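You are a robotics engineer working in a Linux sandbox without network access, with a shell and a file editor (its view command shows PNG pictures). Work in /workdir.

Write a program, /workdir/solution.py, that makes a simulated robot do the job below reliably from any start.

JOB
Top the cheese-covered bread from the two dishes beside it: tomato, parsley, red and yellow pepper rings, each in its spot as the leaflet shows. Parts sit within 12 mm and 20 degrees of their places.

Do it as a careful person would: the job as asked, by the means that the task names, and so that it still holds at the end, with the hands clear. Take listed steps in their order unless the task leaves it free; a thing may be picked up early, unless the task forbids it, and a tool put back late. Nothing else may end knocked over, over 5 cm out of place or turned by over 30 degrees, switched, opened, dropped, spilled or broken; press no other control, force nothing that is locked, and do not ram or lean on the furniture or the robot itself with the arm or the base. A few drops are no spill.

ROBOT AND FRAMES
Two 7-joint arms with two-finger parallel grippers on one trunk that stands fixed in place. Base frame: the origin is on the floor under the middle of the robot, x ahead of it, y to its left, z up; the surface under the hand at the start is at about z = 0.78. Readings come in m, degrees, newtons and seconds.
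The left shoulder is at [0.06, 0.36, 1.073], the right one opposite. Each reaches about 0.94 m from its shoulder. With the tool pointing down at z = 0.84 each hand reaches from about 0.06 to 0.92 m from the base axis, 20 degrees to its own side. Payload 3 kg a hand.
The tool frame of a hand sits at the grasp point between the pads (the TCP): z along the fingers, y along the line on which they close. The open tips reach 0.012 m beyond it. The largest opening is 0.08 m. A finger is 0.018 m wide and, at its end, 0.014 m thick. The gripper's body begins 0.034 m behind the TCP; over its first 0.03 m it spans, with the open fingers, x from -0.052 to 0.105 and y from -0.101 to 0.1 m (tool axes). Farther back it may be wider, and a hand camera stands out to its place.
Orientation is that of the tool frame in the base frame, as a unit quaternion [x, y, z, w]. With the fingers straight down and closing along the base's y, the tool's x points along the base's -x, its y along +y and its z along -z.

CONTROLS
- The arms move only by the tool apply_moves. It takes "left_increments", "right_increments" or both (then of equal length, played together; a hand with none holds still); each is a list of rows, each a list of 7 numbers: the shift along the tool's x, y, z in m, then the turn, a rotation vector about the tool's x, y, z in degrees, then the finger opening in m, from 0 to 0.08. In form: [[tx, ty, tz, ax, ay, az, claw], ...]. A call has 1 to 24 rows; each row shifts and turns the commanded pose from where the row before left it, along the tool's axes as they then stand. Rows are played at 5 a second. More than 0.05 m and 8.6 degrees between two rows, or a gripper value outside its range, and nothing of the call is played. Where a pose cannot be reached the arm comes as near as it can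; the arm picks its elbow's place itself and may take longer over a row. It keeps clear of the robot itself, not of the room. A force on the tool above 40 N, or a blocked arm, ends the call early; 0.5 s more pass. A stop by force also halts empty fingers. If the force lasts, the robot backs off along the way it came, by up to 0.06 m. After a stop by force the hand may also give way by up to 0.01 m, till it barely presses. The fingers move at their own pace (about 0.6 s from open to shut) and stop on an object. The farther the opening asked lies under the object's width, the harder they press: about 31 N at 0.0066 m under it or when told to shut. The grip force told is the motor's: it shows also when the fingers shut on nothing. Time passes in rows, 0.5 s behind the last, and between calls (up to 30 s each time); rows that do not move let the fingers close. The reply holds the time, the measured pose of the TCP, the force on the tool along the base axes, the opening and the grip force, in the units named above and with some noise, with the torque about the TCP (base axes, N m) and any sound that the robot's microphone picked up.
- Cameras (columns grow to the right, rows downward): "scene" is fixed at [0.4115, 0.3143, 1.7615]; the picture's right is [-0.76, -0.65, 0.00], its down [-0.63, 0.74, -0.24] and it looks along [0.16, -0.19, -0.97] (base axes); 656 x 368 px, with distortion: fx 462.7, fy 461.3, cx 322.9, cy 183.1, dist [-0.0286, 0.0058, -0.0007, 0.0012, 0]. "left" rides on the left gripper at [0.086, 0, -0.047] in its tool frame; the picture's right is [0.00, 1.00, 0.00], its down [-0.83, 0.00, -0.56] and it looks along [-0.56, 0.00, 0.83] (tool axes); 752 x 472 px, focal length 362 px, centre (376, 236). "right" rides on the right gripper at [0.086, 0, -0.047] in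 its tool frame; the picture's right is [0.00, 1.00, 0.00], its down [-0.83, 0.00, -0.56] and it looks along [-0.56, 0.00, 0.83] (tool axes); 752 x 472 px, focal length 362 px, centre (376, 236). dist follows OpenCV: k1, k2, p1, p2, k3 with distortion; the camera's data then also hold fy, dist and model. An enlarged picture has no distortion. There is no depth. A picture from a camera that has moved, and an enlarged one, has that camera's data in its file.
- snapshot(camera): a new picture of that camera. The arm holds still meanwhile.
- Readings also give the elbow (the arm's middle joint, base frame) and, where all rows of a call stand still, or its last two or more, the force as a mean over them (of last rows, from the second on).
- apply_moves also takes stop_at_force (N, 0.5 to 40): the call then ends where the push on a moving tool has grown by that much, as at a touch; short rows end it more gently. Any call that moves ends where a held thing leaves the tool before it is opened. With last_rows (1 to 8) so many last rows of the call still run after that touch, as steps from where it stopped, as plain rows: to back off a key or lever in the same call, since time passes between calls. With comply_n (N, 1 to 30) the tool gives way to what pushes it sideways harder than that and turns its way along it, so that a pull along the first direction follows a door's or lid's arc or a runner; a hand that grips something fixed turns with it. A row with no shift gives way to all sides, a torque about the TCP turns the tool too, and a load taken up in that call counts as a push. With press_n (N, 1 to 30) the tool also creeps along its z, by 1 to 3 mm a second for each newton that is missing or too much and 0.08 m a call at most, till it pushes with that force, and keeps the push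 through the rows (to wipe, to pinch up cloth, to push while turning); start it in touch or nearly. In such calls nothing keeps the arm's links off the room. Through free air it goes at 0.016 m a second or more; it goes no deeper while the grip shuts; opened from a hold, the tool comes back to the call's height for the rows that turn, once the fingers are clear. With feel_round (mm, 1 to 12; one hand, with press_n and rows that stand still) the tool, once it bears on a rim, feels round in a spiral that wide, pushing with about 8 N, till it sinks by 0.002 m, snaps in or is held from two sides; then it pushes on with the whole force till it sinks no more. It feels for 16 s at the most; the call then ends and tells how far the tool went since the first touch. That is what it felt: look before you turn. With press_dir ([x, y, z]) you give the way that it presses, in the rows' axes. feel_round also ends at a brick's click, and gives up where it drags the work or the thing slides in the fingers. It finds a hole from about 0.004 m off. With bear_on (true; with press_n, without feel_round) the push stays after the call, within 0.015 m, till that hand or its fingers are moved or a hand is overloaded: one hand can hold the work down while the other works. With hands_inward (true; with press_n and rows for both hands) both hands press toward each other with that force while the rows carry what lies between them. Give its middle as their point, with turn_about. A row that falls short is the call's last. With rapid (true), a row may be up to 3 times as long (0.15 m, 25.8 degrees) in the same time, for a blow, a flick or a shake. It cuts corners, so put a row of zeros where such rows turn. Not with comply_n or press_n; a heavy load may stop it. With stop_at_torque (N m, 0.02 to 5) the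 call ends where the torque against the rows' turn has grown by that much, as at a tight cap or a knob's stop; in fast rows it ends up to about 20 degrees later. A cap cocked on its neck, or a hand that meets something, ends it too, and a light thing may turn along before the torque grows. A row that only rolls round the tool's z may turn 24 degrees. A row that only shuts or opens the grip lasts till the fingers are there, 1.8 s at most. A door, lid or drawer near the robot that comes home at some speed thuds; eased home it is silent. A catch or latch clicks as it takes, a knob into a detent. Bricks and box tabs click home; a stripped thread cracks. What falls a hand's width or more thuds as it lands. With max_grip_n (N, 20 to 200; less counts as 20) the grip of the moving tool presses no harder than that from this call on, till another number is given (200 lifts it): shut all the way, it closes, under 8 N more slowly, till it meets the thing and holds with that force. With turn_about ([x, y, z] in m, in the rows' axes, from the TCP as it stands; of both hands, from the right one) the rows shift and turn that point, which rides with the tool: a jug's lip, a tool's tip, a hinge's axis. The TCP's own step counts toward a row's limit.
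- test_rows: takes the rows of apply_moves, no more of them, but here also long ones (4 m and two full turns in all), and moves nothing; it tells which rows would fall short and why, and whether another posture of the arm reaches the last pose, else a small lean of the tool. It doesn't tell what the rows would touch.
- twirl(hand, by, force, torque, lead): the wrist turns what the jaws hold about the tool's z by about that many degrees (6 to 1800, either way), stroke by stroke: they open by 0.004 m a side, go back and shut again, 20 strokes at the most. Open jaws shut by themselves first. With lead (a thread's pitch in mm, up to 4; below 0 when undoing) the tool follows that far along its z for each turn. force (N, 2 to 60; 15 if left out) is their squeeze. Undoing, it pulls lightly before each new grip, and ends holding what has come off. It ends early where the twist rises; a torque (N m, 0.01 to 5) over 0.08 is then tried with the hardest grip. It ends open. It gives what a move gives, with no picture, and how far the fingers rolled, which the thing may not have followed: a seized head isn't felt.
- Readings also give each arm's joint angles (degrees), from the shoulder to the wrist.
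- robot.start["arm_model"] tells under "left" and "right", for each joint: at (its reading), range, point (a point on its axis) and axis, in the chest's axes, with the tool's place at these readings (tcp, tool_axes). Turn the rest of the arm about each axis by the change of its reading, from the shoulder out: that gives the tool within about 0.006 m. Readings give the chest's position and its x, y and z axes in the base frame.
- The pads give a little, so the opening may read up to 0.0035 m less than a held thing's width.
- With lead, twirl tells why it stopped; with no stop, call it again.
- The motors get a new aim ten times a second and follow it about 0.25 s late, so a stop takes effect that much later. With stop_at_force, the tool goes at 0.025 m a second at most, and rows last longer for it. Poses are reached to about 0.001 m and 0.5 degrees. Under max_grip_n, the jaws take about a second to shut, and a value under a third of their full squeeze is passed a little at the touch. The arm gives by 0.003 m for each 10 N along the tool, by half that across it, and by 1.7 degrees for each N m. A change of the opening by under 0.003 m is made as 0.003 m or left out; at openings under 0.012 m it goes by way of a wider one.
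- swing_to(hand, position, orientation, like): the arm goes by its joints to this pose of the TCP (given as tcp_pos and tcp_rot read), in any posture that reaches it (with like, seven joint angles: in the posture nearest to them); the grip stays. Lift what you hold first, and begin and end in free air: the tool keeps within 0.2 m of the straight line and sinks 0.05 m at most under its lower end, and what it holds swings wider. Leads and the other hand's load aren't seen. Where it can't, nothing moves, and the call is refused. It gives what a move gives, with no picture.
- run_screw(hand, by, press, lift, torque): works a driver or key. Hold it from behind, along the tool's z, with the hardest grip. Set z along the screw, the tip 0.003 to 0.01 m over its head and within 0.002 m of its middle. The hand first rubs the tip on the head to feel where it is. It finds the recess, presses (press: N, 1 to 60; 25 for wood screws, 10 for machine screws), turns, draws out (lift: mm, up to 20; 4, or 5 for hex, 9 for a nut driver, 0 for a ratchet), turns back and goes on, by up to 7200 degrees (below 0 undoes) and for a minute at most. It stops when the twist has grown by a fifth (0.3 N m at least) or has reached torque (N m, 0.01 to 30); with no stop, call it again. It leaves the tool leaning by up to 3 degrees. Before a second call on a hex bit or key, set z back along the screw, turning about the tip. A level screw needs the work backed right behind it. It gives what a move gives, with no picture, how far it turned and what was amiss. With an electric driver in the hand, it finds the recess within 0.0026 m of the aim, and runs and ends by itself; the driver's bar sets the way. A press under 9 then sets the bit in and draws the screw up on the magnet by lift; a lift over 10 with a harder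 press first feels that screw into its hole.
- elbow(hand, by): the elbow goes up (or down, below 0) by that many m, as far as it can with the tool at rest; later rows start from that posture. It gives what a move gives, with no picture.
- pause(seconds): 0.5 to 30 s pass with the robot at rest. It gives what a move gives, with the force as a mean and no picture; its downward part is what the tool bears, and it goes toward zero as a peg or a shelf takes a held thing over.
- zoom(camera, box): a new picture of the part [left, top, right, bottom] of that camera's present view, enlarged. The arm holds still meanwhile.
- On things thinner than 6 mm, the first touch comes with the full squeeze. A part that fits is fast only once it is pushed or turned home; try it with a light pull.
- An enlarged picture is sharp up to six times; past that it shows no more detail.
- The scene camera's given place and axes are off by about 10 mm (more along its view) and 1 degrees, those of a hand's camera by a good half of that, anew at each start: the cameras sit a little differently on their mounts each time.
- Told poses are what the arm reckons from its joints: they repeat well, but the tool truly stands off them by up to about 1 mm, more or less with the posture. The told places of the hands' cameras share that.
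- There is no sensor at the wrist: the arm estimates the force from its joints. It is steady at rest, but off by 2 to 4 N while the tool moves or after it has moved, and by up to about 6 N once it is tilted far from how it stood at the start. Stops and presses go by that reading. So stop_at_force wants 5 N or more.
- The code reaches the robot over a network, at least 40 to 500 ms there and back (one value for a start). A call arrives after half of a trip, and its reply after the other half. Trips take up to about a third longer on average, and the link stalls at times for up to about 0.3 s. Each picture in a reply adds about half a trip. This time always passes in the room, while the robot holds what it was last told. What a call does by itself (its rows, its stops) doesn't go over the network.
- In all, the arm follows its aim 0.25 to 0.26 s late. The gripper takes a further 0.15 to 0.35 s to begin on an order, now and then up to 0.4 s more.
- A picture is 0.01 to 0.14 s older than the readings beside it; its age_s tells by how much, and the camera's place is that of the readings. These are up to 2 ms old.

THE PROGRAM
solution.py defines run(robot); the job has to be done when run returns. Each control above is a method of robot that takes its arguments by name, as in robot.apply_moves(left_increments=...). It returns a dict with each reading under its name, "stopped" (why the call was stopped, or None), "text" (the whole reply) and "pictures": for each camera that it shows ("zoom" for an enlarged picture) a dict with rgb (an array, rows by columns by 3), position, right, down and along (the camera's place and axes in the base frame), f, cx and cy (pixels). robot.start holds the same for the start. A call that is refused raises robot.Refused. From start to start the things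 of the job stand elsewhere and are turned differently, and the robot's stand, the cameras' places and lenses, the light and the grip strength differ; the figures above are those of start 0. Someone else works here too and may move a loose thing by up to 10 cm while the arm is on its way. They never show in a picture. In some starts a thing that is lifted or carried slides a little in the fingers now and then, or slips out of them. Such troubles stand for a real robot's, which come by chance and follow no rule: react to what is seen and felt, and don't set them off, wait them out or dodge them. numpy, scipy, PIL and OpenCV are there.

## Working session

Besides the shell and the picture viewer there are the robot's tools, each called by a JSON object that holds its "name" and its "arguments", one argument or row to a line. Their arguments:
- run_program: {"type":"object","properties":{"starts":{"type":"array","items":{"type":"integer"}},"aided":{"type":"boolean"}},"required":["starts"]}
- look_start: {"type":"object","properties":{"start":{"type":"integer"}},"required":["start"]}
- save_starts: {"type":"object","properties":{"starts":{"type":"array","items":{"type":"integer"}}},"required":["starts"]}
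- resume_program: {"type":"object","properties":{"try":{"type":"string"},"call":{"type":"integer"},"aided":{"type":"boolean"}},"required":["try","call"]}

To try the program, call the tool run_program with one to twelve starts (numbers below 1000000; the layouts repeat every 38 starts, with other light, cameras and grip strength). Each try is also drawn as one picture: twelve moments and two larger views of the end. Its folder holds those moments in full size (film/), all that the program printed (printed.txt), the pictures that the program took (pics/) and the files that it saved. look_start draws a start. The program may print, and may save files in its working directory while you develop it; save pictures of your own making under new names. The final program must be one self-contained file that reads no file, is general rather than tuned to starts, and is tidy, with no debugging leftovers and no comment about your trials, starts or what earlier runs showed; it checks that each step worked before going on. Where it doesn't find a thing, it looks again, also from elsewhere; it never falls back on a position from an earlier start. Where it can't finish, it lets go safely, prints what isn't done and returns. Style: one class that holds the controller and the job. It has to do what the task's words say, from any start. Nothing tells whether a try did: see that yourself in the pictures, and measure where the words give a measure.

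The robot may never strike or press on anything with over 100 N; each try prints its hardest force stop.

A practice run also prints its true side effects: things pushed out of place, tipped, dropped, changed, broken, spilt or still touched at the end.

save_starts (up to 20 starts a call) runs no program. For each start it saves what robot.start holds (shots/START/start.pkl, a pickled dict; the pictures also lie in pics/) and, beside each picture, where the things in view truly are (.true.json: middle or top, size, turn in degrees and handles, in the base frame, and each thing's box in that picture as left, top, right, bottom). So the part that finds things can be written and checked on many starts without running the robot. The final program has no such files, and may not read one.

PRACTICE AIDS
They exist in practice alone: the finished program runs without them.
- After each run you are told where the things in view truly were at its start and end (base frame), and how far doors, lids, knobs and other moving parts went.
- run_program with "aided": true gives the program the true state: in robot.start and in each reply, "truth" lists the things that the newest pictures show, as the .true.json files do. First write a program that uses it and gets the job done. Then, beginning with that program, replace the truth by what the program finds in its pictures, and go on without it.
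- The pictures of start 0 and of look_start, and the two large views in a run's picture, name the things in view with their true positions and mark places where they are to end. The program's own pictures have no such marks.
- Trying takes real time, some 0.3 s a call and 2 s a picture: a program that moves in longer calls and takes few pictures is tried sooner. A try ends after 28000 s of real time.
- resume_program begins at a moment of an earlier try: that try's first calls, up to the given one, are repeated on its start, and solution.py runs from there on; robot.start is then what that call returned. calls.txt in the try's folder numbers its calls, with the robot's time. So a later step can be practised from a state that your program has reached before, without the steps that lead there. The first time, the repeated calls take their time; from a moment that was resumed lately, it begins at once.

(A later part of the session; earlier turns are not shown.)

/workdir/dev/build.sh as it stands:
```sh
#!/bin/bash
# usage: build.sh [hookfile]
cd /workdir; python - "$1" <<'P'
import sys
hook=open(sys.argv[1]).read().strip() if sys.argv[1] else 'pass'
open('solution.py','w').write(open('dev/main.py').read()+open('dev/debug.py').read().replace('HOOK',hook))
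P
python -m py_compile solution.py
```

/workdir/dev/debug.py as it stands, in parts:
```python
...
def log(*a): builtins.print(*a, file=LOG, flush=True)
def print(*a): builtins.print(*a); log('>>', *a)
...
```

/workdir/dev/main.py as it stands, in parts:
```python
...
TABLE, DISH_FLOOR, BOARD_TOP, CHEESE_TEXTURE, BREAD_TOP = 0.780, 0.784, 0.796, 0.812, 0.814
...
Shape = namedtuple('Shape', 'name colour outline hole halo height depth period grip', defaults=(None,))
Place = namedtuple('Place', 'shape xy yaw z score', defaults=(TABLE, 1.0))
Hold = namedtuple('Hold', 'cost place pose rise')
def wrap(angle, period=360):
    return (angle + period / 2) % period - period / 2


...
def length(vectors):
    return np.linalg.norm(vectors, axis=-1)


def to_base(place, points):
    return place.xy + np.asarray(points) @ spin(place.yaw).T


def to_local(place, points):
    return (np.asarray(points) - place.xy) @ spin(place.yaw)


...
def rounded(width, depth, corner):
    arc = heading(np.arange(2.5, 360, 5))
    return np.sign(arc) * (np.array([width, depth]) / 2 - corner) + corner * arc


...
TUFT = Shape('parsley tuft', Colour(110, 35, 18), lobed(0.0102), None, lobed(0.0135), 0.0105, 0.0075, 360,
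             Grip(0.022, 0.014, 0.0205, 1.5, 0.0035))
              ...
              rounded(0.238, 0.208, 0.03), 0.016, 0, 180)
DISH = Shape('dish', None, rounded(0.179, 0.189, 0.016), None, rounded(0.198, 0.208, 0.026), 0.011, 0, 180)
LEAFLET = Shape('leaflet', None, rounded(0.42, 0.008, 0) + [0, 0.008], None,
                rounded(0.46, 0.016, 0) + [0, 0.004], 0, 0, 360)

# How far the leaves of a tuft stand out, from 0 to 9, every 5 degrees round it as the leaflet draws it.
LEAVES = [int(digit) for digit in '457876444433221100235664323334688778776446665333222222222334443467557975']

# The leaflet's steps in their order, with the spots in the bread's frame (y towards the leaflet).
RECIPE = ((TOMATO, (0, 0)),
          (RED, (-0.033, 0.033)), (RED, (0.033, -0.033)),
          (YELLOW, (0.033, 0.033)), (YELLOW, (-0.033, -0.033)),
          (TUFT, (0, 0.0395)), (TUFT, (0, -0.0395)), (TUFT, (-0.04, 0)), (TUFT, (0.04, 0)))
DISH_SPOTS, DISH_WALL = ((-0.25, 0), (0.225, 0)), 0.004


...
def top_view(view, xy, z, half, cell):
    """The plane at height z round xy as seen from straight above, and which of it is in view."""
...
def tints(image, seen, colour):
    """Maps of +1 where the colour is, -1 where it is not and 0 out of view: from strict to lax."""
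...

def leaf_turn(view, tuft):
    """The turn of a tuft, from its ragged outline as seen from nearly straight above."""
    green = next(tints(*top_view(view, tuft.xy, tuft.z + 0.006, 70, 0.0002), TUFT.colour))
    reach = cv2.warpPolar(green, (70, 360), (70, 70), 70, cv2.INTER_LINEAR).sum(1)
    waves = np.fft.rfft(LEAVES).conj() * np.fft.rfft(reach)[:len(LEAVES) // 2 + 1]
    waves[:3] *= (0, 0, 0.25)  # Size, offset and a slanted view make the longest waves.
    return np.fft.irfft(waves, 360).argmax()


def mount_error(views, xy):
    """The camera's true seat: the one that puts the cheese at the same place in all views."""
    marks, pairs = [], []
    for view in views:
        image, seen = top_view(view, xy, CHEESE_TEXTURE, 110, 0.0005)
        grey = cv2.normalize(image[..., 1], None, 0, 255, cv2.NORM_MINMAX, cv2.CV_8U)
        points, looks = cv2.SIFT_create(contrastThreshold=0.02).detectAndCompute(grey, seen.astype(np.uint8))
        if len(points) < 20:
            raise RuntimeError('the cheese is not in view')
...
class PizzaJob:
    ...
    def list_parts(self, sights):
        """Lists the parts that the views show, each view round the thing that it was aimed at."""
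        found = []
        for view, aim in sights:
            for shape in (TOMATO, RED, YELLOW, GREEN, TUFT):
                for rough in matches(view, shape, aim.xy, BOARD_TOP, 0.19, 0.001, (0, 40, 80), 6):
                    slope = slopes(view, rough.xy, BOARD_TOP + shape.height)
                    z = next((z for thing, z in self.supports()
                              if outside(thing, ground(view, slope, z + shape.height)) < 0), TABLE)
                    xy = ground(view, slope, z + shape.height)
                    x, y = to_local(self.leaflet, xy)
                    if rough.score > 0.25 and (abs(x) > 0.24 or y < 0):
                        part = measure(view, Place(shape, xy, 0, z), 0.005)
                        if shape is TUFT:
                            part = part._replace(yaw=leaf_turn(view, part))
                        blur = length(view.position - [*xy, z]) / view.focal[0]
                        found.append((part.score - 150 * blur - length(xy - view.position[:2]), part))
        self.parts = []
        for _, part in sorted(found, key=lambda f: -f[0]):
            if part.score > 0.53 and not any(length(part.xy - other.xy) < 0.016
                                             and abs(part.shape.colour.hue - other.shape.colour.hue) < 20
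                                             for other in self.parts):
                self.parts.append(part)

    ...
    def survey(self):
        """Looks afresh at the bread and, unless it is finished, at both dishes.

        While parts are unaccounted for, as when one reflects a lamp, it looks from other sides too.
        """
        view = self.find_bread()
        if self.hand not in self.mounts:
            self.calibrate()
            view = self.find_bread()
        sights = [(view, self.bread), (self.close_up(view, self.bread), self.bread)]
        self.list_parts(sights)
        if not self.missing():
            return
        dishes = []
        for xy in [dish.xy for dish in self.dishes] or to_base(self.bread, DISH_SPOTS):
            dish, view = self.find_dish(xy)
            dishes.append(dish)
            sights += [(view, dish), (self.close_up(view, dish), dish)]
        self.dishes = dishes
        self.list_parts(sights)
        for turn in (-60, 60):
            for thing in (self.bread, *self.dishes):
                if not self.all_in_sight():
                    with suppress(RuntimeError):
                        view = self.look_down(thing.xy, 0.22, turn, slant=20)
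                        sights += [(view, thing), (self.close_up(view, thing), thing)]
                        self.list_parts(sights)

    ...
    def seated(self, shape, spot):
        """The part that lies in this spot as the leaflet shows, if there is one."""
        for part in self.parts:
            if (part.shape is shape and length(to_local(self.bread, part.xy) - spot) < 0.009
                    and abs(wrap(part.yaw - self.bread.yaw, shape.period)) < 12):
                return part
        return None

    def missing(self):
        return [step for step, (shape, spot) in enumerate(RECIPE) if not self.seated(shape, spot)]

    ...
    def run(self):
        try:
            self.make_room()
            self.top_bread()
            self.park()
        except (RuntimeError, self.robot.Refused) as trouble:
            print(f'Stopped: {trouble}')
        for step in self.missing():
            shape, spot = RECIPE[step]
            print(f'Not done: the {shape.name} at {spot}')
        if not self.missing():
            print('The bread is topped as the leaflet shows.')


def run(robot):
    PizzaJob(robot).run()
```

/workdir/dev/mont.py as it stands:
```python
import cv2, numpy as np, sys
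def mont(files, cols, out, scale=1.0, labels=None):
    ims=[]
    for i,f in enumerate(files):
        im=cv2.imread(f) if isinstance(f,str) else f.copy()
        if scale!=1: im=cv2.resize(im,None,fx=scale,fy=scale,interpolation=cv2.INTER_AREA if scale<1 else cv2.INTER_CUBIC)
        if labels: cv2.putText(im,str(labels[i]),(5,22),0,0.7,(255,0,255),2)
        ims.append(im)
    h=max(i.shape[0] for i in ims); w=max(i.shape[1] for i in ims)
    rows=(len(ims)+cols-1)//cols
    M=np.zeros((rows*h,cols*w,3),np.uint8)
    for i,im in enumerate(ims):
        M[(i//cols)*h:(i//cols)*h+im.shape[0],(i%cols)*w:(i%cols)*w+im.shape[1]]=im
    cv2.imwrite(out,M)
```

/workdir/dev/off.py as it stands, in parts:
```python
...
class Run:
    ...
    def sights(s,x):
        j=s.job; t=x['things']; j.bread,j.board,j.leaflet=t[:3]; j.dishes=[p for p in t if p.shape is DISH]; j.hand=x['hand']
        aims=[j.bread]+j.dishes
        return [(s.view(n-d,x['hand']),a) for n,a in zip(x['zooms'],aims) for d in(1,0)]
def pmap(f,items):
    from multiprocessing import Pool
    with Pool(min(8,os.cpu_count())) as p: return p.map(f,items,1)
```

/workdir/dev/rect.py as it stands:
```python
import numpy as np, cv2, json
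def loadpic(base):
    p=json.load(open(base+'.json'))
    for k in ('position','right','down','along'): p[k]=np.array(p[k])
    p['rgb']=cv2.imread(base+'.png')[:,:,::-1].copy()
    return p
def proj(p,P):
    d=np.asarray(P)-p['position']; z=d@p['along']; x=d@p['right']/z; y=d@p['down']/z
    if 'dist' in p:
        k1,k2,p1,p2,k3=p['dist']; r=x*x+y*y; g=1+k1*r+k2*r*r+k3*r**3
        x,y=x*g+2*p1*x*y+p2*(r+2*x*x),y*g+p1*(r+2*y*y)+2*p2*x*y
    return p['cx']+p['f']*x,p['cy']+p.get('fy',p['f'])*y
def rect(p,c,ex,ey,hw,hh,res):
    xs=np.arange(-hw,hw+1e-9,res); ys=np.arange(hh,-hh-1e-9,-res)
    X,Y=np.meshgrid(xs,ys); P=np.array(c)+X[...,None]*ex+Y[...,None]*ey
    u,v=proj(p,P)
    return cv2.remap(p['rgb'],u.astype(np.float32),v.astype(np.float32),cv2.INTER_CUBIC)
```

```bash
cd /workdir && python - <<'P'
s=open('dev/main.py').read()
def rep(a,b):
    global s
    assert s.count(a)==1,a
    s=s.replace(a,b)
rep("Place = namedtuple('Place', 'shape xy yaw z score', defaults=(TABLE, 1.0))","Place = namedtuple('Place', 'shape xy yaw z score upright', defaults=(TABLE, 1.0, True))")
a=s.index("# How far the leaves of a tuft stand out"); b=s.index("# The leaflet's steps")
s=s[:a]+'''# A tuft turned as on the leaflet, every 5 degrees round: how far its leaves stand out and how light they are.
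LEAF_REACH = '457876444433221100235664323334688778776446665333222222222334443467557975'
LEAF_SHADE = '974112221112221112334678753111003566665666776543223444322233333212356899'

'''+s[b:]
a=s.index("def leaf_turn("); b=s.index("def mount_error(")
s=s[:a]+'''def read_leaves(view, tuft):
    """The tuft with its turn, told by its outline and its top. One that fits no turn is not upright."""
    reach = next(tints(*top_view(view, tuft.xy, tuft.z + 0.006, 70, 0.0002), TUFT.colour))
    shade = np.log(top_view(view, tuft.xy, tuft.z + 0.012, 70, 0.0002)[0][..., 1] + 5)
    weights = np.r_[0, 0, 0.5, np.ones(34)]  # Size, offset and a slanted view make the longest waves.
    fit = np.zeros(360)
    for image, band, digits in ((reach, slice(0, 70), LEAF_REACH), (shade, slice(20, 38), LEAF_SHADE)):
        profile = cv2.warpPolar(image, (70, 360), (70, 70), 70, cv2.INTER_LINEAR)[:, band].sum(1)
        seen, known = (np.fft.rfft(values)[:37] * weights for values in (profile, [int(d) for d in digits]))
        fit += np.fft.irfft(seen * known.conj(), 360) * 90 / (length(seen) * length(known) + 1e-9)
    return tuft._replace(yaw=fit.argmax(), upright=fit.max() > 0.42)


'''+s[b:]
rep("part = part._replace(yaw=leaf_turn(view, part))","part = read_leaves(view, part)")
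rep('''        """The part that lies in this spot as the leaflet shows, if there is one."""
        for part in self.parts:
            if (part.shape is shape and length(to_local(self.bread, part.xy) - spot) < 0.009
                    and abs(wrap(part.yaw - self.bread.yaw, shape.period)) < 12):
''','''        """The part that lies in this spot turned as on the leaflet, or overturned, if there is one."""
        for part in self.parts:
            if (part.shape is shape and length(to_local(self.bread, part.xy) - spot) < 0.009
                    and (abs(wrap(part.yaw - self.bread.yaw, shape.period)) < 12 or not part.upright)):
''')
rep('''        for step in self.missing():
            shape, spot = RECIPE[step]
            print(f'Not done: the {shape.name} at {spot}')
        if not self.missing():
            print('The bread is topped as the leaflet shows.')
''','''        faults = []
        for shape, spot in RECIPE:
            part = self.seated(shape, spot)
            if not (part and part.upright):
                faults.append(f'Not done: the {shape.name} at {spot} is {"overturned" if part else "not in place"}')
        print('\\n'.join(faults) or 'The bread is topped as the leaflet shows.')
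''')
open('dev/main.py','w').write(s)
P
cd dev && cat > tv2.py <<'P'
from off import *
def one(run):
    out=[]
    R=Run(run)
    for i,x in enumerate(R.surveys):
        j=R.job
        try: j.list_parts(R.sights(x))
        except Exception as e: out.append(f'{run} {i} {e!r}'); continue
        for p in j.parts:
            if p.shape is TUFT:
                o=[q for q in x['things'] if q.shape is TUFT and length(q.xy-p.xy)<.004]
                d=wrap(p.yaw-o[0].yaw) if o else 999
                if not p.upright or abs(d)>6: out.append(f'{run[-14:]} {i} {(p.xy*1000).round()} z{p.z} s{p.score:.2f} up {p.upright} d {d}')
    return out
runs=[r for r in sorted(glob.glob('/workdir/runs/0[23]*_start*')) if r.split('/')[-1][:3] in('022','023','024','026','027','028','032')]
for o in pmap(one,runs):
    for l in o: print(l)
P
time python tv2.py
```

```text
uns/022_start1 0 [ 469. -110.] z0.784 s0.85 up True d -85.0
uns/022_start1 0 [ 391. -184.] z0.784 s0.85 up True d -143.0
uns/022_start1 0 [ 524. -163.] z0.784 s0.86 up True d -175.0
uns/022_start1 0 [ 447. -234.] z0.784 s0.87 up True d 112.0
uns/022_start1 1 [589.  33.] z0.814 s0.84 up True d -137.0
uns/022_start1 1 [588. -32.] z0.814 s0.84 up True d 170.0
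uns/022_start1 1 [653.  33.] z0.814 s0.83 up True d 112.0
uns/022_start1 1 [652. -29.] z0.814 s0.82 up True d -71.0
ns/022_start12 0 [315. 203.] z0.784 s0.86 up True d -45.0
ns/022_start12 0 [301.  96.] z0.784 s0.87 up True d -104.0
ns/022_start12 0 [390. 198.] z0.784 s0.85 up True d -136.0
ns/022_start12 0 [376.  93.] z0.784 s0.87 up True d 150.0
ns/022_start12 1 [293. 390.] z0.814 s0.87 up True d 8.0
ns/022_start12 1 [336. 344.] z0.814 s0.86 up True d -173.0
ns/022_start12 1 [339. 434.] z0.814 s0.83 up True d 152.0
ns/022_start12 1 [381. 390.] z0.814 s0.73 up True d -103.0
ns/022_start19 0 [ 426. -127.] z0.784 s0.84 up True d -90.0
ns/022_start19 0 [ 342. -194.] z0.784 s0.86 up True d -148.0
ns/022_start19 0 [ 475. -183.] z0.784 s0.87 up True d -180.0
ns/022_start19 0 [ 393. -248.] z0.784 s0.87 up True d 106.0
ns/022_start19 1 [553.  -1.] z0.814 s0.86 up True d 152.0
ns/022_start19 1 [618.  -0.] z0.814 s0.84 up True d 174.0
ns/022_start19 1 [618. -62.] z0.814 s0.84 up True d -53.0
ns/022_start19 1 [ 476. -182.] z0.784 s0.87 up True d -180.0
ns/022_start19 2 [553.  -1.] z0.814 s0.85 up True d 151.0
ns/022_start19 2 [618.  -1.] z0.814 s0.85 up True d 174.0
ns/022_start19 2 [ 475. -183.] z0.784 s0.86 up True d 179.0
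ns/022_start19 2 [617. -62.] z0.814 s0.82 up True d -54.0
ns/022_start19 3 [553.  -1.] z0.814 s0.85 up True d 151.0
ns/022_start19 3 [618.  -1.] z0.814 s0.85 up True d 174.0
ns/022_start19 3 [552. -66.] z0.814 s0.85 up True d 141.0
ns/022_start19 3 [618. -63.] z0.814 s0.83 up True d -54.0
uns/022_start2 0 [ 432. -217.] z0.784 s0.86 up True d -89.0
uns/022_start2 0 [ 349. -284.] z0.784 s0.87 up True d -148.0
uns/022_start2 0 [ 482. -272.] z0.784 s0.86 up True d -179.0
uns/022_start2 0 [ 401. -338.] z0.784 s0.87 up True d 107.0
uns/022_start2 1 [552. -73.] z0.814 s0.83 up True d -103.0
uns/022_start2 1 [ 402. -337.] z0.784 s0.87 up True d 108.0
uns/022_start2 1 [617. -69.] z0.814 s0.83 up True d -133.0
uns/022_start2 1 [ 617. -135.] z0.814 s0.84 up True d -155.0
uns/022_start2 2 [552. -73.] z0.814 s0.85 up True d -103.0
uns/022_start2 2 [617. -69.] z0.814 s0.81 up True d -133.0
uns/022_start2 2 [ 403. -336.] z0.784 s0.88 up True d 106.0
uns/022_start2 2 [ 617. -135.] z0.814 s0.81 up True d -154.0
uns/022_start2 3 [552. -73.] z0.814 s0.85 up True d -102.0
uns/022_start2 3 [ 554. -134.] z0.814 s0.85 up True d 106.0
uns/022_start2 3 [617. -69.] z0.814 s0.81 up True d -133.0
uns/022_start2 3 [ 618. -134.] z0.814 s0.82 up True d -154.0
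ns/022_start23 0 [ 460. -245.] z0.784 s0.86 up True d -86.0
ns/022_start23 0 [ 382. -319.] z0.784 s0.84 up True d -143.0
ns/022_start23 0 [ 438. -368.] z0.784 s0.87 up True d 112.0
ns/022_start23 0 [ 514. -297.] z0.784 s0.84 up True d -175.0
ns/022_start23 1 [ 587. -107.] z0.814 s0.80 up True d -101.0
ns/022_start23 1 [ 651. -106.] z0.814 s0.82 up True d 141.0
ns/022_start23 1 [ 588. -171.] z0.814 s0.81 up True d 106.0
ns/022_start23 1 [ 651. -171.] z0.814 s0.78 up True d -150.0
uns/022_start3 0 [ 403. -235.] z0.784 s0.85 up True d -90.0
uns/022_start3 0 [ 320. -302.] z0.784 s0.86 up True d -147.0
uns/022_start3 0 [ 371. -356.] z0.784 s0.87 up True d 107.0
uns/022_start3 0 [ 453. -292.] z0.784 s0.86 up True d 179.0
uns/022_start3 1 [ 519. -109.] z0.814 s0.83 up True d -104.0
uns/022_start3 1 [ 519. -171.] z0.814 s0.83 up True d 108.0
uns/022_start3 1 [ 583. -107.] z0.814 s0.81 up True d -120.0
uns/022_start3 1 [ 579. -171.] z0.814 s0.82 up True d -156.0
uns/022_start4 0 [468. -97.] z0.784 s0.84 up True d -88.0
uns/022_start4 0 [ 387. -166.] z0.784 s0.86 up True d -146.0
uns/022_start4 0 [ 520. -151.] z0.784 s0.87 up True d -178.0
uns/022_start4 0 [ 440. -218.] z0.784 s0.87 up True d 108.0
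uns/022_start4 1 [588.  36.] z0.814 s0.83 up True d -100.0
uns/022_start4 1 [588. -31.] z0.814 s0.85 up True d 129.0
uns/022_start4 1 [653.  34.] z0.814 s0.83 up True d 109.0
uns/022_start4 1 [654. -28.] z0.814 s0.78 up True d -58.0
uns/022_start5 0 [443. -20.] z0.784 s0.85 up True d -81.0
uns/022_start5 0 [369. -98.] z0.784 s0.87 up True d -140.0
uns/022_start5 0 [500. -69.] z0.784 s0.87 up True d -172.0
uns/022_start5 0 [ 427. -145.] z0.784 s0.88 up True d 115.0
uns/022_start5 1 [589. 104.] z0.814 s0.84 up True d -143.0
uns/022_start5 1 [589.  42.] z0.814 s0.83 up True d -104.0
uns/022_start5 1 [654. 105.] z0.814 s0.83 up True d 114.0
uns/022_start5 1 [653.  41.] z0.814 s0.84 up True d -55.0
uns/022_start6 0 [ 395. -245.] z0.784 s0.85 up True d -94.0
uns/022_start6 0 [ 307. -306.] z0.784 s0.87 up True d -152.0
uns/022_start6 0 [ 441. -304.] z0.784 s0.86 up True d 176.0
uns/022_start6 0 [ 354. -363.] z0.784 s0.88 up True d 103.0
uns/022_start6 1 [ 517. -106.] z0.814 s0.83 up True d -110.0
uns/022_start6 1 [ 354. -365.] z0.784 s0.87 up True d 104.0
uns/022_start6 1 [ 584. -107.] z0.814 s0.82 up True d -125.0
uns/022_start6 1 [ 580. -171.] z0.814 s0.83 up True d -154.0
uns/022_start6 2 [ 517. -105.] z0.814 s0.85 up True d -110.0
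uns/022_start6 2 [ 584. -107.] z0.814 s0.82 up True d -124.0
uns/022_start6 2 [ 354. -364.] z0.784 s0.88 up True d 104.0
uns/022_start6 2 [ 580. -171.] z0.814 s0.82 up True d -154.0
uns/022_start6 3 [ 517. -106.] z0.814 s0.85 up True d -110.0
uns/022_start6 3 [ 517. -167.] z0.814 s0.86 up True d 102.0
uns/022_start6 3 [ 584. -107.] z0.814 s0.82 up True d -124.0
uns/022_start6 3 [ 580. -171.] z0.814 s0.82 up True d -154.0
uns/022_start9 0 [364. 120.] z0.784 s0.87 up True d -42.0
uns/022_start9 0 [357.  12.] z0.784 s0.87 up True d -100.0
uns/022_start9 0 [439. 119.] z0.784 s0.85 up True d -132.0
uns/022_start9 0 [432.  14.] z0.784 s0.87 up True d 155.0
uns/022_start9 1 [343. 291.] z0.814 s0.85 up True d -46.0
uns/022_start9 1 [388. 338.] z0.814 s0.83 up True d 155.0
uns/022_start9 1 [387. 244.] z0.814 s0.81 up True d -140.0
uns/022_start9 1 [434. 291.] z0.814 s0.71 up True d -99.0
ns/023_start14 7 [618.  70.] z0.814 s0.84 up True d -162.0
uns/026_start0 4 [460.  19.] z0.796 s0.83 up False d -163.0
uns/026_start0 5 [518.  41.] z0.814 s0.82 up False d 49.0
ns/026_start24 8 [468. 255.] z0.814 s0.61 up False d 999
ns/026_start24 9 [469. 255.] z0.814 s0.62 up False d 135.0
ns/026_start24 10 [440. 241.] z0.814 s0.79 up False d -1.0
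ns/026_start24 11 [439. 334.] z0.814 s0.84 up False d 46.0
uns/026_start3 3 [ 470. -230.] z0.78 s0.82 up False d 166.0
uns/026_start3 4 [ 566. -123.] z0.814 s0.77 up False d -1.0
uns/026_start3 4 [ 470. -230.] z0.78 s0.83 up False d -1.0
uns/026_start3 5 [575. -98.] z0.814 s0.84 up False d 0.0
uns/026_start3 5 [ 469. -230.] z0.78 s0.81 up False d 167.0
uns/026_start3 6 [ 578. -116.] z0.814 s0.84 up False d 47.0
uns/026_start3 6 [ 470. -231.] z0.78 s0.83 up False d 144.0
uns/026_start3 7 [ 579. -108.] z0.814 s0.83 up False d -113.0
uns/026_start3 7 [ 471. -231.] z0.78 s0.84 up False d 148.0
uns/026_start3 8 [ 578. -108.] z0.814 s0.83 up False d -116.0
uns/026_start3 9 [ 578. -108.] z0.814 s0.83 up False d -162.0
uns/026_start3 9 [ 471. -233.] z0.78 s0.83 up False d -2.0
uns/026_start3 10 [ 471. -234.] z0.78 s0.83 up False d -1.0
uns/026_start3 10 [ 579. -108.] z0.814 s0.83 up False d 0.0
uns/026_start3 11 [ 578. -108.] z0.814 s0.84 up False d 2.0
uns/026_start3 11 [ 469. -233.] z0.78 s0.82 up False d -153.0
uns/026_start3 12 [ 581. -112.] z0.814 s0.84 up False d 0.0
uns/026_start3 12 [ 469. -233.] z0.78 s0.82 up False d -153.0
uns/026_start3 13 [ 575. -106.] z0.814 s0.83 up False d -115.0
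uns/026_start3 13 [ 470. -233.] z0.78 s0.83 up False d -152.0
uns/026_start5 3 [620.  14.] z0.814 s0.84 up True d 999
uns/026_start5 4 [663.  16.] z0.796 s0.64 up True d 999
uns/026_start5 5 [661.  14.] z0.796 s0.65 up True d 177.0
uns/026_start5 6 [661.  15.] z0.796 s0.64 up False d 173.0
uns/026_start5 7 [661.  15.] z0.796 s0.64 up False d 20.0
uns/026_start5 8 [662.  15.] z0.796 s0.63 up True d 162.0
uns/026_start5 9 [664.  15.] z0.796 s0.65 up True d 176.0
uns/026_start5 10 [581.  48.] z0.814 s0.64 up False d -49.0
uns/026_start5 11 [579.  46.] z0.814 s0.63 up False d -143.0
uns/026_start9 4 [388. 369.] z0.796 s0.81 up False d 1.0
uns/026_start9 5 [387. 336.] z0.814 s0.83 up False d 47.0
ns/032_start61 1 [ 654. -170.] z0.814 s0.81 up True d -134.0
real	5m13.824s
user	10m15.144s
sys	0m5.063s
```

```bash
cd /workdir && python - <<'P'
s=open('dev/main.py').read()
def rep(a,b):
    global s
    assert s.count(a)==1,a
    s=s.replace(a,b)
rep("DISH_SPOTS, DISH_WALL = ((-0.25, 0), (0.225, 0)), 0.004\n","\n# The search for the dishes begins on either side of the bread.\nDISH_SIDES = ((-0.25, 0), (0.225, 0))\n")
rep("to_base(self.bread, DISH_SPOTS)","to_base(self.bread, DISH_SIDES)")
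rep("rounded(0.198, 0.208, 0.026), 0.011, 0, 180)\n","rounded(0.198, 0.208, 0.026), 0.011, 0, 180)\nDISH_WALL = 0.004\n")
open('dev/main.py','w').write(s)
P
awk 'length>120{print FILENAME": "FNR": "length}' dev/main.py; python -m pyflakes dev/main.py 2>&1 | head; python -m pycodestyle --max-line-length=120 dev/main.py 2>&1 | head; sed -n 92,132p dev/main.py; dev/build.sh
```

```text
python3.13: No module named pyflakes
python3.13: No module named pycodestyle
# A shape has its colour (None: white) inside the outline, and lacks it in the hole and the halo.
# The outline stands at the given height, reaches down by the depth and repeats with the period.
RING = lobed(0.0156, 0.0009), lobed(0.0113, 0.0012), lobed(0.0186, 0.0009), 0.009, 0.009, 120
RING_GRIP = Grip(0.032, 0.009, 0.0307, 0.7, 0.002)
RED = Shape('red pepper ring', Colour(3, 13, 50), *RING, RING_GRIP)
YELLOW = Shape('yellow pepper ring', Colour(52, 15, 85), *RING, RING_GRIP)
GREEN = Shape('green pepper ring', Colour(105, 30, 22), *RING, RING_GRIP)
TOMATO = Shape('tomato slice', Colour(4, 17, 45), lobed(0.0152), None, lobed(0.018), 0.009, 0.008, 120,
               Grip(0.031, 0.009, 0.0284, 0.7, 0.002))
TUFT = Shape('parsley tuft', Colour(110, 35, 18), lobed(0.0102), None, lobed(0.0135), 0.0105, 0.0075, 360,
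             Grip(0.022, 0.014, 0.0205, 1.5, 0.0035))
BREAD = Shape('bread', Colour(12, 17, 95), rounded(0.114, 0.11, 0.008), rounded(0.101, 0.097, 0.006),
              rounded(0.126, 0.122, 0.012), 0.014, 0.003, 90)
CHEESE = Shape('cheese', Colour(55, 14, 30), rounded(0.1, 0.096, 0.006), None,
               rounded(0.16, 0.156, 0.02), 0.016, 0, 90)
BOARD = Shape('board', Colour(33, 11, 55), rounded(0.218, 0.188, 0.02), None,
              rounded(0.238, 0.208, 0.03), 0.016, 0, 180)
DISH = Shape('dish', None, rounded(0.179, 0.189, 0.016), None, rounded(0.198, 0.208, 0.026), 0.011, 0, 180)
DISH_WALL = 0.004
LEAFLET = Shape('leaflet', None, rounded(0.42, 0.008, 0) + [0, 0.008], None,
                rounded(0.46, 0.016, 0) + [0, 0.004], 0, 0, 360)

# A tuft turned as on the leaflet, every 5 degrees round: how far its leaves stand out and how light they are.
LEAF_REACH = '457876444433221100235664323334688778776446665333222222222334443467557975'
LEAF_SHADE = '974112221112221112334678753111003566665666776543223444322233333212356899'

# The leaflet's steps in their order, with the spots in the bread's frame (y towards the leaflet).
RECIPE = ((TOMATO, (0, 0)),
          (RED, (-0.033, 0.033)), (RED, (0.033, -0.033)),
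          (YELLOW, (0.033, 0.033)), (YELLOW, (-0.033, -0.033)),
          (TUFT, (0, 0.0395)), (TUFT, (0, -0.0395)), (TUFT, (-0.04, 0)), (TUFT, (0.04, 0)))

# The search for the dishes begins on either side of the bread.
DISH_SIDES = ((-0.25, 0), (0.225, 0))


def white_of(rgb):
    """The colour cast of a picture, from its bright and nearly grey pixels."""
    pixels = rgb[::4, ::4].reshape(-1, 3).astype(float)
```

{"name": "run_program", "arguments": {
  "starts": [175,166,197,239,280,322,364,400,433,478]
}}

```text
start 175: the program ran to its end; ended at 271 s after 180 calls; force stops 0; side effects: none; picture: runs/033_start175/film.png
truly, at the start (base frame, m): red pepper ring middle [0.798, 0.084, 0.788], turned -111.0 degrees; red pepper ring middle [0.839, 0.011, 0.788], turned 135.0 degrees; yellow pepper ring middle [0.818, -0.037, 0.788], turned 91.0 degrees; yellow pepper ring middle [0.775, 0.04, 0.788], turned -40.0 degrees; curly parsley tuft middle [0.46, -0.244, 0.791], turned -85.0 degrees; curly parsley tuft middle [0.381, -0.318, 0.791], turned -143.0 degrees; curly parsley tuft middle [0.514, -0.297, 0.791], turned -175.0 degrees; curly parsley tuft middle [0.437, -0.368, 0.791], turned 111.0 degrees; cherry tomato slice middle [0.474, -0.33, 0.788], turned -156.0 degrees; square garnish dish middle [0.448, -0.307, 0.785], turned -136.0 degrees; cheese-covered bread middle [0.62, -0.139, 0.805], turned -135.0 degrees; pizza leaflet middle [0.686, -0.396, 0.913], turned -133.0 degrees; green pepper ring middle [0.753, -0.01, 0.788], turned -161.0 degrees; small pizza board middle [0.62, -0.139, 0.788], turned -135.0 degrees; square pepper dish middle [0.809, 0.023, 0.785], turned -114.0 degrees; green pepper ring middle [0.863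, 0.055, 0.788], turned 147.0 degrees
truly, at the end (base frame, m): red pepper ring middle [0.666, -0.14, 0.818], turned -134.0 degrees; red pepper ring middle [0.573, -0.14, 0.818], turned 105.0 degrees; yellow pepper ring middle [0.62, -0.088, 0.818], turned 100.0 degrees; yellow pepper ring middle [0.621, -0.185, 0.818], turned -14.0 degrees; curly parsley tuft middle [0.587, -0.108, 0.821], turned -135.0 degrees; curly parsley tuft middle [0.652, -0.171, 0.821], turned -135.0 degrees; curly parsley tuft middle [0.588, -0.172, 0.821], turned -135.0 degrees; curly parsley tuft middle [0.651, -0.109, 0.821], turned -136.0 degrees; cherry tomato slice middle [0.62, -0.141, 0.818], turned -138.0 degrees
The bread is topped as the leaflet shows.

start 166: the program ran to its end; ended at 309 s after 174 calls; force stops 0; side effects: none; picture: runs/033_start166/film.png
truly, at the start (base frame, m): red pepper ring middle [0.781, 0.255, 0.788], turned -139.0 degrees; red pepper ring middle [0.783, 0.171, 0.788], turned 108.0 degrees; yellow pepper ring middle [0.742, 0.138, 0.788], turned 63.0 degrees; yellow pepper ring middle [0.74, 0.227, 0.788], turned -67.0 degrees; curly parsley tuft middle [0.451, -0.068, 0.791], turned -87.0 degrees; curly parsley tuft middle [0.37, -0.138, 0.791], turned -145.0 degrees; curly parsley tuft middle [0.503, -0.122, 0.791], turned -177.0 degrees; curly parsley tuft middle [0.424, -0.19, 0.791], turned 109.0 degrees; cherry tomato slice middle [0.462, -0.154, 0.788], turned -158.0 degrees; pizza leaflet middle [0.69, -0.243, 0.913], turned -137.0 degrees; square garnish dish middle [0.437, -0.13, 0.785], turned -138.0 degrees; green pepper ring middle [0.698, 0.193, 0.788], turned 171.0 degrees; square pepper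 dish middle [0.762, 0.196, 0.785], turned -142.0 degrees; green pepper ring middle [0.825, 0.199, 0.788], turned 120.0 degrees; cheese-covered bread middle [0.585, 0.038, 0.805], turned -135.0 degrees; small pizza board middle [0.585, 0.038, 0.788], turned -135.0 degrees
truly, at the end (base frame, m): red pepper ring middle [0.536, 0.038, 0.818], turned -139.0 degrees; red pepper ring middle [0.632, 0.039, 0.818], turned 109.0 degrees; yellow pepper ring middle [0.584, 0.085, 0.818], turned 103.0 degrees; yellow pepper ring middle [0.584, -0.009, 0.818], turned -135.0 degrees; curly parsley tuft middle [0.617, 0.071, 0.821], turned -135.0 degrees; curly parsley tuft middle [0.553, 0.071, 0.821], turned -135.0 degrees; curly parsley tuft middle [0.616, 0.006, 0.821], turned -136.0 degrees; curly parsley tuft middle [0.554, 0.006, 0.821], turned -135.0 degrees; cherry tomato slice middle [0.587, 0.039, 0.818], turned -134.0 degrees
The bread is topped as the leaflet shows.

start 197: the program ran to its end; ended at 344 s after 197 calls; force stops 0; side effects: none; picture: runs/033_start197/film.png
truly, at the start (base frame, m): red pepper ring middle [0.76, 0.247, 0.788], turned -140.0 degrees; red pepper ring middle [0.76, 0.163, 0.788], turned 107.0 degrees; yellow pepper ring middle [0.719, 0.131, 0.788], turned 62.0 degrees; yellow pepper ring middle [0.718, 0.219, 0.788], turned -68.0 degrees; curly parsley tuft middle [0.408, -0.122, 0.791], turned -89.0 degrees; curly parsley tuft middle [0.324, -0.189, 0.791], turned -147.0 degrees; curly parsley tuft middle [0.458, -0.178, 0.791], turned -179.0 degrees; curly parsley tuft middle [0.375, -0.243, 0.791], turned 107.0 degrees; cherry tomato slice middle [0.415, -0.208, 0.788], turned -161.0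 degrees; pizza leaflet middle [0.654, -0.277, 0.913], turned -134.0 degrees; green pepper ring middle [0.675, 0.186, 0.788], turned 170.0 degrees; square garnish dish middle [0.391, -0.184, 0.785], turned -140.0 degrees; cheese-covered bread middle [0.549, 0.002, 0.805], turned -135.0 degrees; small pizza board middle [0.549, 0.002, 0.788], turned -135.0 degrees; square pepper dish middle [0.74, 0.188, 0.785], turned -143.0 degrees; green pepper ring middle [0.802, 0.19, 0.788], turned 119.0 degrees
truly, at the end (base frame, m): red pepper ring middle [0.501, 0.002, 0.818], turned -136.0 degrees; red pepper ring middle [0.597, 0.002, 0.818], turned 106.0 degrees; yellow pepper ring middle [0.551, 0.05, 0.818], turned 102.0 degrees; yellow pepper ring middle [0.548, -0.044, 0.818], turned -137.0 degrees; curly parsley tuft middle [0.581, 0.036, 0.821], turned -134.0 degrees; curly parsley tuft middle [0.518, 0.036, 0.821], turned -136.0 degrees; curly parsley tuft middle [0.58, -0.03, 0.821], turned -136.0 degrees; curly parsley tuft middle [0.516, -0.03, 0.821], turned -127.0 degrees; cherry tomato slice middle [0.55, 0.001, 0.818], turned -138.0 degrees
The bread is topped as the leaflet shows.

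start 239: the program ran to its end; ended at 288 s after 177 calls; force stops 0; side effects: none; picture: runs/033_start239/film.png
truly, at the start (base frame, m): red pepper ring middle [0.77, 0.121, 0.788], turned -129.0 degrees; red pepper ring middle [0.786, 0.038, 0.788], turned 117.0 degrees; yellow pepper ring middle [0.751, -0.001, 0.788], turned 73.0 degrees; yellow pepper ring middle [0.735, 0.086, 0.788], turned -58.0 degrees; curly parsley tuft middle [0.447, -0.229, 0.791], turned -79.0 degrees; curly parsley tuft middle [0.376, -0.31, 0.791], turned -137.0 degrees; curly parsley tuft middle [0.507, -0.275, 0.791], turned -169.0 degrees; curly parsley tuft middle [0.437, -0.354, 0.791], turned 117.0 degrees; cherry tomato slice middle [0.47, -0.313, 0.788], turned -150.0 degrees; square garnish dish middle [0.441, -0.293, 0.785], turned -130.0 degrees; green pepper ring middle [0.698, 0.045, 0.788], turned -180.0 degrees; pizza leaflet middle [0.692, -0.384, 0.913], turned -136.0 degrees; cheese-covered bread middle [0.585, -0.104, 0.805], turned -135.0 degrees; small pizza board middle [0.585, -0.104, 0.788], turned -135.0 degrees; square pepper dish middle [0.761, 0.059, 0.785], turned -133.0 degrees; green pepper ring middle [0.822, 0.073, 0.788], turned 129.0 degrees
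truly, at the end (base frame, m): red pepper ring middle [0.63, -0.105, 0.818], turned -137.0 degrees; red pepper ring middle [0.538, -0.102, 0.818], turned 105.0 degrees; yellow pepper ring middle [0.587, -0.056, 0.818], turned 102.0 degrees; yellow pepper ring middle [0.585, -0.149, 0.818], turned -18.0 degrees; curly parsley tuft middle [0.554, -0.071, 0.821], turned -135.0 degrees; curly parsley tuft middle [0.616, -0.137, 0.821], turned -135.0 degrees; curly parsley tuft middle [0.619, -0.071, 0.821], turned -135.0 degrees; curly parsley tuft middle [0.552, -0.136, 0.821], turned -135.0 degrees; cherry tomato slice middle [0.586, -0.104, 0.818], turned -139.0 degrees
The bread is topped as the leaflet shows.

start 280: the program ran to its end; ended at 281 s after 174 calls; force stops 0; side effects: none; picture: runs/033_start280/film.png
truly, at the start (base frame, m): red pepper ring middle [0.781, 0.255, 0.788], turned -139.0 degrees; red pepper ring middle [0.783, 0.171, 0.788], turned 108.0 degrees; yellow pepper ring middle [0.742, 0.138, 0.788], turned 63.0 degrees; yellow pepper ring middle [0.74, 0.227, 0.788], turned -67.0 degrees; curly parsley tuft middle [0.451, -0.068, 0.791], turned -87.0 degrees; curly parsley tuft middle [0.37, -0.138, 0.791], turned -145.0 degrees; curly parsley tuft middle [0.503, -0.122, 0.791], turned -177.0 degrees; curly parsley tuft middle [0.424, -0.19, 0.791], turned 109.0 degrees; cherry tomato slice middle [0.462, -0.154, 0.788], turned -158.0 degrees; pizza leaflet middle [0.69, -0.243, 0.913], turned -137.0 degrees; square garnish dish middle [0.437, -0.13, 0.785], turned -138.0 degrees; cheese-covered bread middle [0.585, 0.038, 0.805], turned -135.0 degrees; green pepper ring middle [0.698, 0.193, 0.788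], turned 171.0 degrees; small pizza board middle [0.585, 0.038, 0.788], turned -135.0 degrees; square pepper dish middle [0.762, 0.196, 0.785], turned -142.0 degrees
truly, at the end (base frame, m): red pepper ring middle [0.537, 0.037, 0.818], turned -135.0 degrees; red pepper ring middle [0.631, 0.04, 0.818], turned 104.0 degrees; yellow pepper ring middle [0.584, 0.086, 0.818], turned 103.0 degrees; yellow pepper ring middle [0.583, -0.008, 0.818], turned -135.0 degrees; curly parsley tuft middle [0.616, 0.071, 0.821], turned -136.0 degrees; curly parsley tuft middle [0.553, 0.071, 0.821], turned -136.0 degrees; curly parsley tuft middle [0.616, 0.005, 0.821], turned -135.0 degrees; curly parsley tuft middle [0.553, 0.005, 0.821], turned -136.0 degrees; cherry tomato slice middle [0.586, 0.038, 0.818], turned -135.0 degrees
The bread is topped as the leaflet shows.

start 322: the program ran to its end; ended at 232 s after 178 calls; force stops 0; side effects: none; picture: runs/033_start322/film.png
truly, at the start (base frame, m): red pepper ring middle [0.79, 0.236, 0.788], turned -127.0 degrees; red pepper ring middle [0.809, 0.154, 0.788], turned 120.0 degrees; yellow pepper ring middle [0.776, 0.114, 0.788], turned 75.0 degrees; yellow pepper ring middle [0.756, 0.2, 0.788], turned -56.0 degrees; curly parsley tuft middle [0.469, -0.078, 0.791], turned -83.0 degrees; curly parsley tuft middle [0.391, -0.154, 0.791], turned -142.0 degrees; curly parsley tuft middle [0.524, -0.13, 0.791], turned -173.0 degrees; curly parsley tuft middle [0.448, -0.203, 0.791], turned 112.0 degrees; cherry tomato slice middle [0.484, -0.164, 0.788], turned -155.0 degrees; green pepper ring middle [0.721, 0.158, 0.788], turned -177.0 degrees; cheese-covered bread middle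 [0.62, 0.002, 0.805], turned -135.0 degrees; small pizza board middle [0.62, 0.002, 0.788], turned -135.0 degrees; square pepper dish middle [0.783, 0.174, 0.785], turned -130.0 degrees; pizza leaflet middle [0.704, -0.258, 0.913], turned -131.0 degrees; square garnish dish middle [0.458, -0.142, 0.785], turned -135.0 degrees; green pepper ring middle [0.844, 0.19, 0.788], turned 131.0 degrees
truly, at the end (base frame, m): red pepper ring middle [0.667, 0.001, 0.818], turned -135.0 degrees; red pepper ring middle [0.574, 0.003, 0.818], turned 104.0 degrees; yellow pepper ring middle [0.62, 0.051, 0.818], turned 104.0 degrees; yellow pepper ring middle [0.622, -0.044, 0.818], turned -15.0 degrees; curly parsley tuft middle [0.654, 0.035, 0.821], turned -135.0 degrees; curly parsley tuft middle [0.589, 0.035, 0.821], turned -135.0 degrees; curly parsley tuft middle [0.654, -0.029, 0.821], turned -135.0 degrees; curly parsley tuft middle [0.586, -0.029, 0.821], turned -136.0 degrees; cherry tomato slice middle [0.622, 0.002, 0.818], turned -138.0 degrees
The bread is topped as the leaflet shows.

start 364: the program ran to its end; ended at 256 s after 170 calls; force stops 0; side effects: none; picture: runs/033_start364/film.png
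truly, at the start (base frame, m): red pepper ring middle [0.767, 0.172, 0.788], turned -127.0 degrees; red pepper ring middle [0.785, 0.089, 0.788], turned 119.0 degrees; yellow pepper ring middle [0.752, 0.049, 0.788], turned 75.0 degrees; yellow pepper ring middle [0.733, 0.136, 0.788], turned -56.0 degrees; curly parsley tuft middle [0.379, -0.166, 0.791], turned -78.0 degrees; curly parsley tuft middle [0.309, -0.248, 0.791], turned -136.0 degrees; curly parsley tuft middle [0.439, -0.212, 0.791], turned -168.0 degrees; curly parsley tuft middle [0.37, -0.292, 0.791], turned 118.0 degrees; cherry tomato slice middle [0.403, -0.25, 0.788], turned -149.0 degrees; pizza leaflet middle [0.614, -0.316, 0.913], turned -132.0 degrees; green pepper ring middle [0.698, 0.094, 0.788], turned -178.0 degrees; square pepper dish middle [0.76, 0.11, 0.785], turned -131.0 degrees; green pepper ring middle [0.821, 0.125, 0.788], turned 131.0 degrees; cheese-covered bread middle [0.549, -0.069, 0.805], turned -135.0 degrees; small pizza board middle [0.549, -0.069, 0.788], turned -135.0 degrees; square garnish dish middle [0.374, -0.23, 0.785], turned -129.0 degrees
truly, at the end (base frame, m): red pepper ring middle [0.594, -0.069, 0.818], turned -134.0 degrees; red pepper ring middle [0.502, -0.068, 0.818], turned 105.0 degrees; yellow pepper ring middle [0.55, -0.114, 0.818], turned 104.0 degrees; yellow pepper ring middle [0.551, -0.021, 0.818], turned -14.0 degrees; curly parsley tuft middle [0.515, -0.037, 0.821], turned -134.0 degrees; curly parsley tuft middle [0.582, -0.101, 0.821], turned -135.0 degrees; curly parsley tuft middle [0.582, -0.037, 0.821], turned -134.0 degrees; curly parsley tuft middle [0.518, -0.102, 0.821], turned -135.0 degrees; cherry tomato slice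 middle [0.549, -0.068, 0.818], turned -137.0 degrees
The bread is topped as the leaflet shows.

start 400: the program ran to its end; ended at 284 s after 177 calls; force stops 0; side effects: none; picture: runs/033_start400/film.png
truly, at the start (base frame, m): red pepper ring middle [0.785, 0.198, 0.788], turned -124.0 degrees; red pepper ring middle [0.809, 0.117, 0.788], turned 123.0 degrees; yellow pepper ring middle [0.778, 0.075, 0.788], turned 78.0 degrees; yellow pepper ring middle [0.753, 0.16, 0.788], turned -52.0 degrees; curly parsley tuft middle [0.437, -0.137, 0.791], turned -87.0 degrees; curly parsley tuft middle [0.355, -0.207, 0.791], turned -145.0 degrees; curly parsley tuft middle [0.489, -0.191, 0.791], turned -177.0 degrees; curly parsley tuft middle [0.409, -0.26, 0.791], turned 109.0 degrees; cherry tomato slice middle [0.447, -0.223, 0.788], turned -158.0 degrees; pizza leaflet middle [0.708, -0.299, 0.913], turned -136.0 degrees; green pepper ring middle [0.721, 0.116, 0.788], turned -174.0 degrees; square garnish dish middle [0.422, -0.2, 0.785], turned -138.0 degrees; square pepper dish middle [0.782, 0.136, 0.785], turned -127.0 degrees; cheese-covered bread middle [0.585, -0.033, 0.805], turned -135.0 degrees; small pizza board middle [0.585, -0.033, 0.788], turned -135.0 degrees; green pepper ring middle [0.842, 0.155, 0.788], turned 135.0 degrees
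truly, at the end (base frame, m): red pepper ring middle [0.63, -0.033, 0.818], turned -135.0 degrees; red pepper ring middle [0.538, -0.032, 0.818], turned 105.0 degrees; yellow pepper ring middle [0.585, 0.016, 0.818], turned 104.0 degrees; yellow pepper ring middle [0.586, -0.079, 0.818], turned -15.0 degrees; curly parsley tuft middle [0.618, 0.001, 0.821], turned -135.0 degrees; curly parsley tuft middle [0.552, -0.002, 0.821], turned -134.0 degrees; curly parsley tuft middle [0.617, -0.064, 0.821], turned -134.0 degrees; curly parsley tuft middle [0.553, -0.065, 0.821], turned -137.0 degrees; cherry tomato slice middle [0.584, -0.033, 0.818], turned -137.0 degrees
The bread is topped as the leaflet shows.

start 433: the program ran to its end; ended at 256 s after 183 calls; force stops 0; side effects: none; picture: runs/033_start433/film.png
truly, at the start (base frame, m): red pepper ring middle [0.751, 0.223, 0.788], turned -132.0 degrees; red pepper ring middle [0.763, 0.139, 0.788], turned 115.0 degrees; yellow pepper ring middle [0.727, 0.102, 0.788], turned 70.0 degrees; yellow pepper ring middle [0.714, 0.189, 0.788], turned -60.0 degrees; curly parsley tuft middle [0.392, -0.107, 0.791], turned -90.0 degrees; curly parsley tuft middle [0.307, -0.172, 0.791], turned -148.0 degrees; curly parsley tuft middle [0.441, -0.164, 0.791], turned -180.0 degrees; curly parsley tuft middle [0.358, -0.228, 0.791], turned 106.0 degrees; cherry tomato slice middle [0.398, -0.193, 0.788], turned -161.0 degrees; green pepper ring middle [0.676, 0.151, 0.788], turned 178.0 degrees; pizza leaflet middle [0.645, -0.256, 0.913], turned -136.0 degrees; square pepper dish middle [0.74, 0.161, 0.785], turned -135.0 degrees; green pepper ring middle [0.801, 0.172, 0.788],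 turned 127.0 degrees; cheese-covered bread middle [0.549, 0.002, 0.805], turned -135.0 degrees; small pizza board middle [0.549, 0.002, 0.788], turned -135.0 degrees; square garnish dish middle [0.374, -0.168, 0.785], turned -141.0 degrees
truly, at the end (base frame, m): red pepper ring middle [0.594, 0.001, 0.818], turned -136.0 degrees; red pepper ring middle [0.502, 0.005, 0.818], turned 103.0 degrees; yellow pepper ring middle [0.549, -0.042, 0.818], turned 107.0 degrees; yellow pepper ring middle [0.55, 0.051, 0.818], turned -131.0 degrees; curly parsley tuft middle [0.582, 0.037, 0.821], turned -136.0 degrees; curly parsley tuft middle [0.58, -0.03, 0.821], turned -136.0 degrees; curly parsley tuft middle [0.517, 0.037, 0.821], turned -135.0 degrees; curly parsley tuft middle [0.518, -0.03, 0.821], turned -137.0 degrees; cherry tomato slice middle [0.548, 0.004, 0.818], turned -132.0 degrees
The bread is topped as the leaflet shows.

start 478: the program ran to its end; ended at 245 s after 175 calls; force stops 0; side effects: none; picture: runs/033_start478/film.png
truly, at the start (base frame, m): red pepper ring middle [0.767, 0.172, 0.788], turned -127.0 degrees; red pepper ring middle [0.785, 0.089, 0.788], turned 119.0 degrees; yellow pepper ring middle [0.752, 0.05, 0.788], turned 75.0 degrees; yellow pepper ring middle [0.733, 0.136, 0.788], turned -56.0 degrees; curly parsley tuft middle [0.379, -0.166, 0.791], turned -78.0 degrees; curly parsley tuft middle [0.309, -0.248, 0.791], turned -136.0 degrees; curly parsley tuft middle [0.439, -0.212, 0.791], turned -168.0 degrees; curly parsley tuft middle [0.37, -0.292, 0.791], turned 118.0 degrees; cherry tomato slice middle [0.403, -0.25, 0.788], turned -149.0 degrees; pizza leaflet middle [0.614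, -0.316, 0.913], turned -132.0 degrees; green pepper ring middle [0.698, 0.094, 0.788], turned -178.0 degrees; square garnish dish middle [0.374, -0.23, 0.785], turned -129.0 degrees; square pepper dish middle [0.76, 0.11, 0.785], turned -131.0 degrees; cheese-covered bread middle [0.549, -0.068, 0.805], turned -135.0 degrees; green pepper ring middle [0.821, 0.125, 0.788], turned 131.0 degrees; small pizza board middle [0.549, -0.068, 0.788], turned -135.0 degrees
truly, at the end (base frame, m): red pepper ring middle [0.596, -0.069, 0.818], turned -134.0 degrees; red pepper ring middle [0.503, -0.068, 0.818], turned 104.0 degrees; yellow pepper ring middle [0.549, -0.113, 0.818], turned 104.0 degrees; yellow pepper ring middle [0.551, -0.021, 0.818], turned -15.0 degrees; curly parsley tuft middle [0.583, -0.037, 0.821], turned -136.0 degrees; curly parsley tuft middle [0.581, -0.1, 0.821], turned -134.0 degrees; curly parsley tuft middle [0.517, -0.034, 0.821], turned -134.0 degrees; curly parsley tuft middle [0.517, -0.101, 0.821], turned -137.0 degrees; cherry tomato slice middle [0.55, -0.069, 0.818], turned -138.0 degrees
The bread is topped as the leaflet shows.
```

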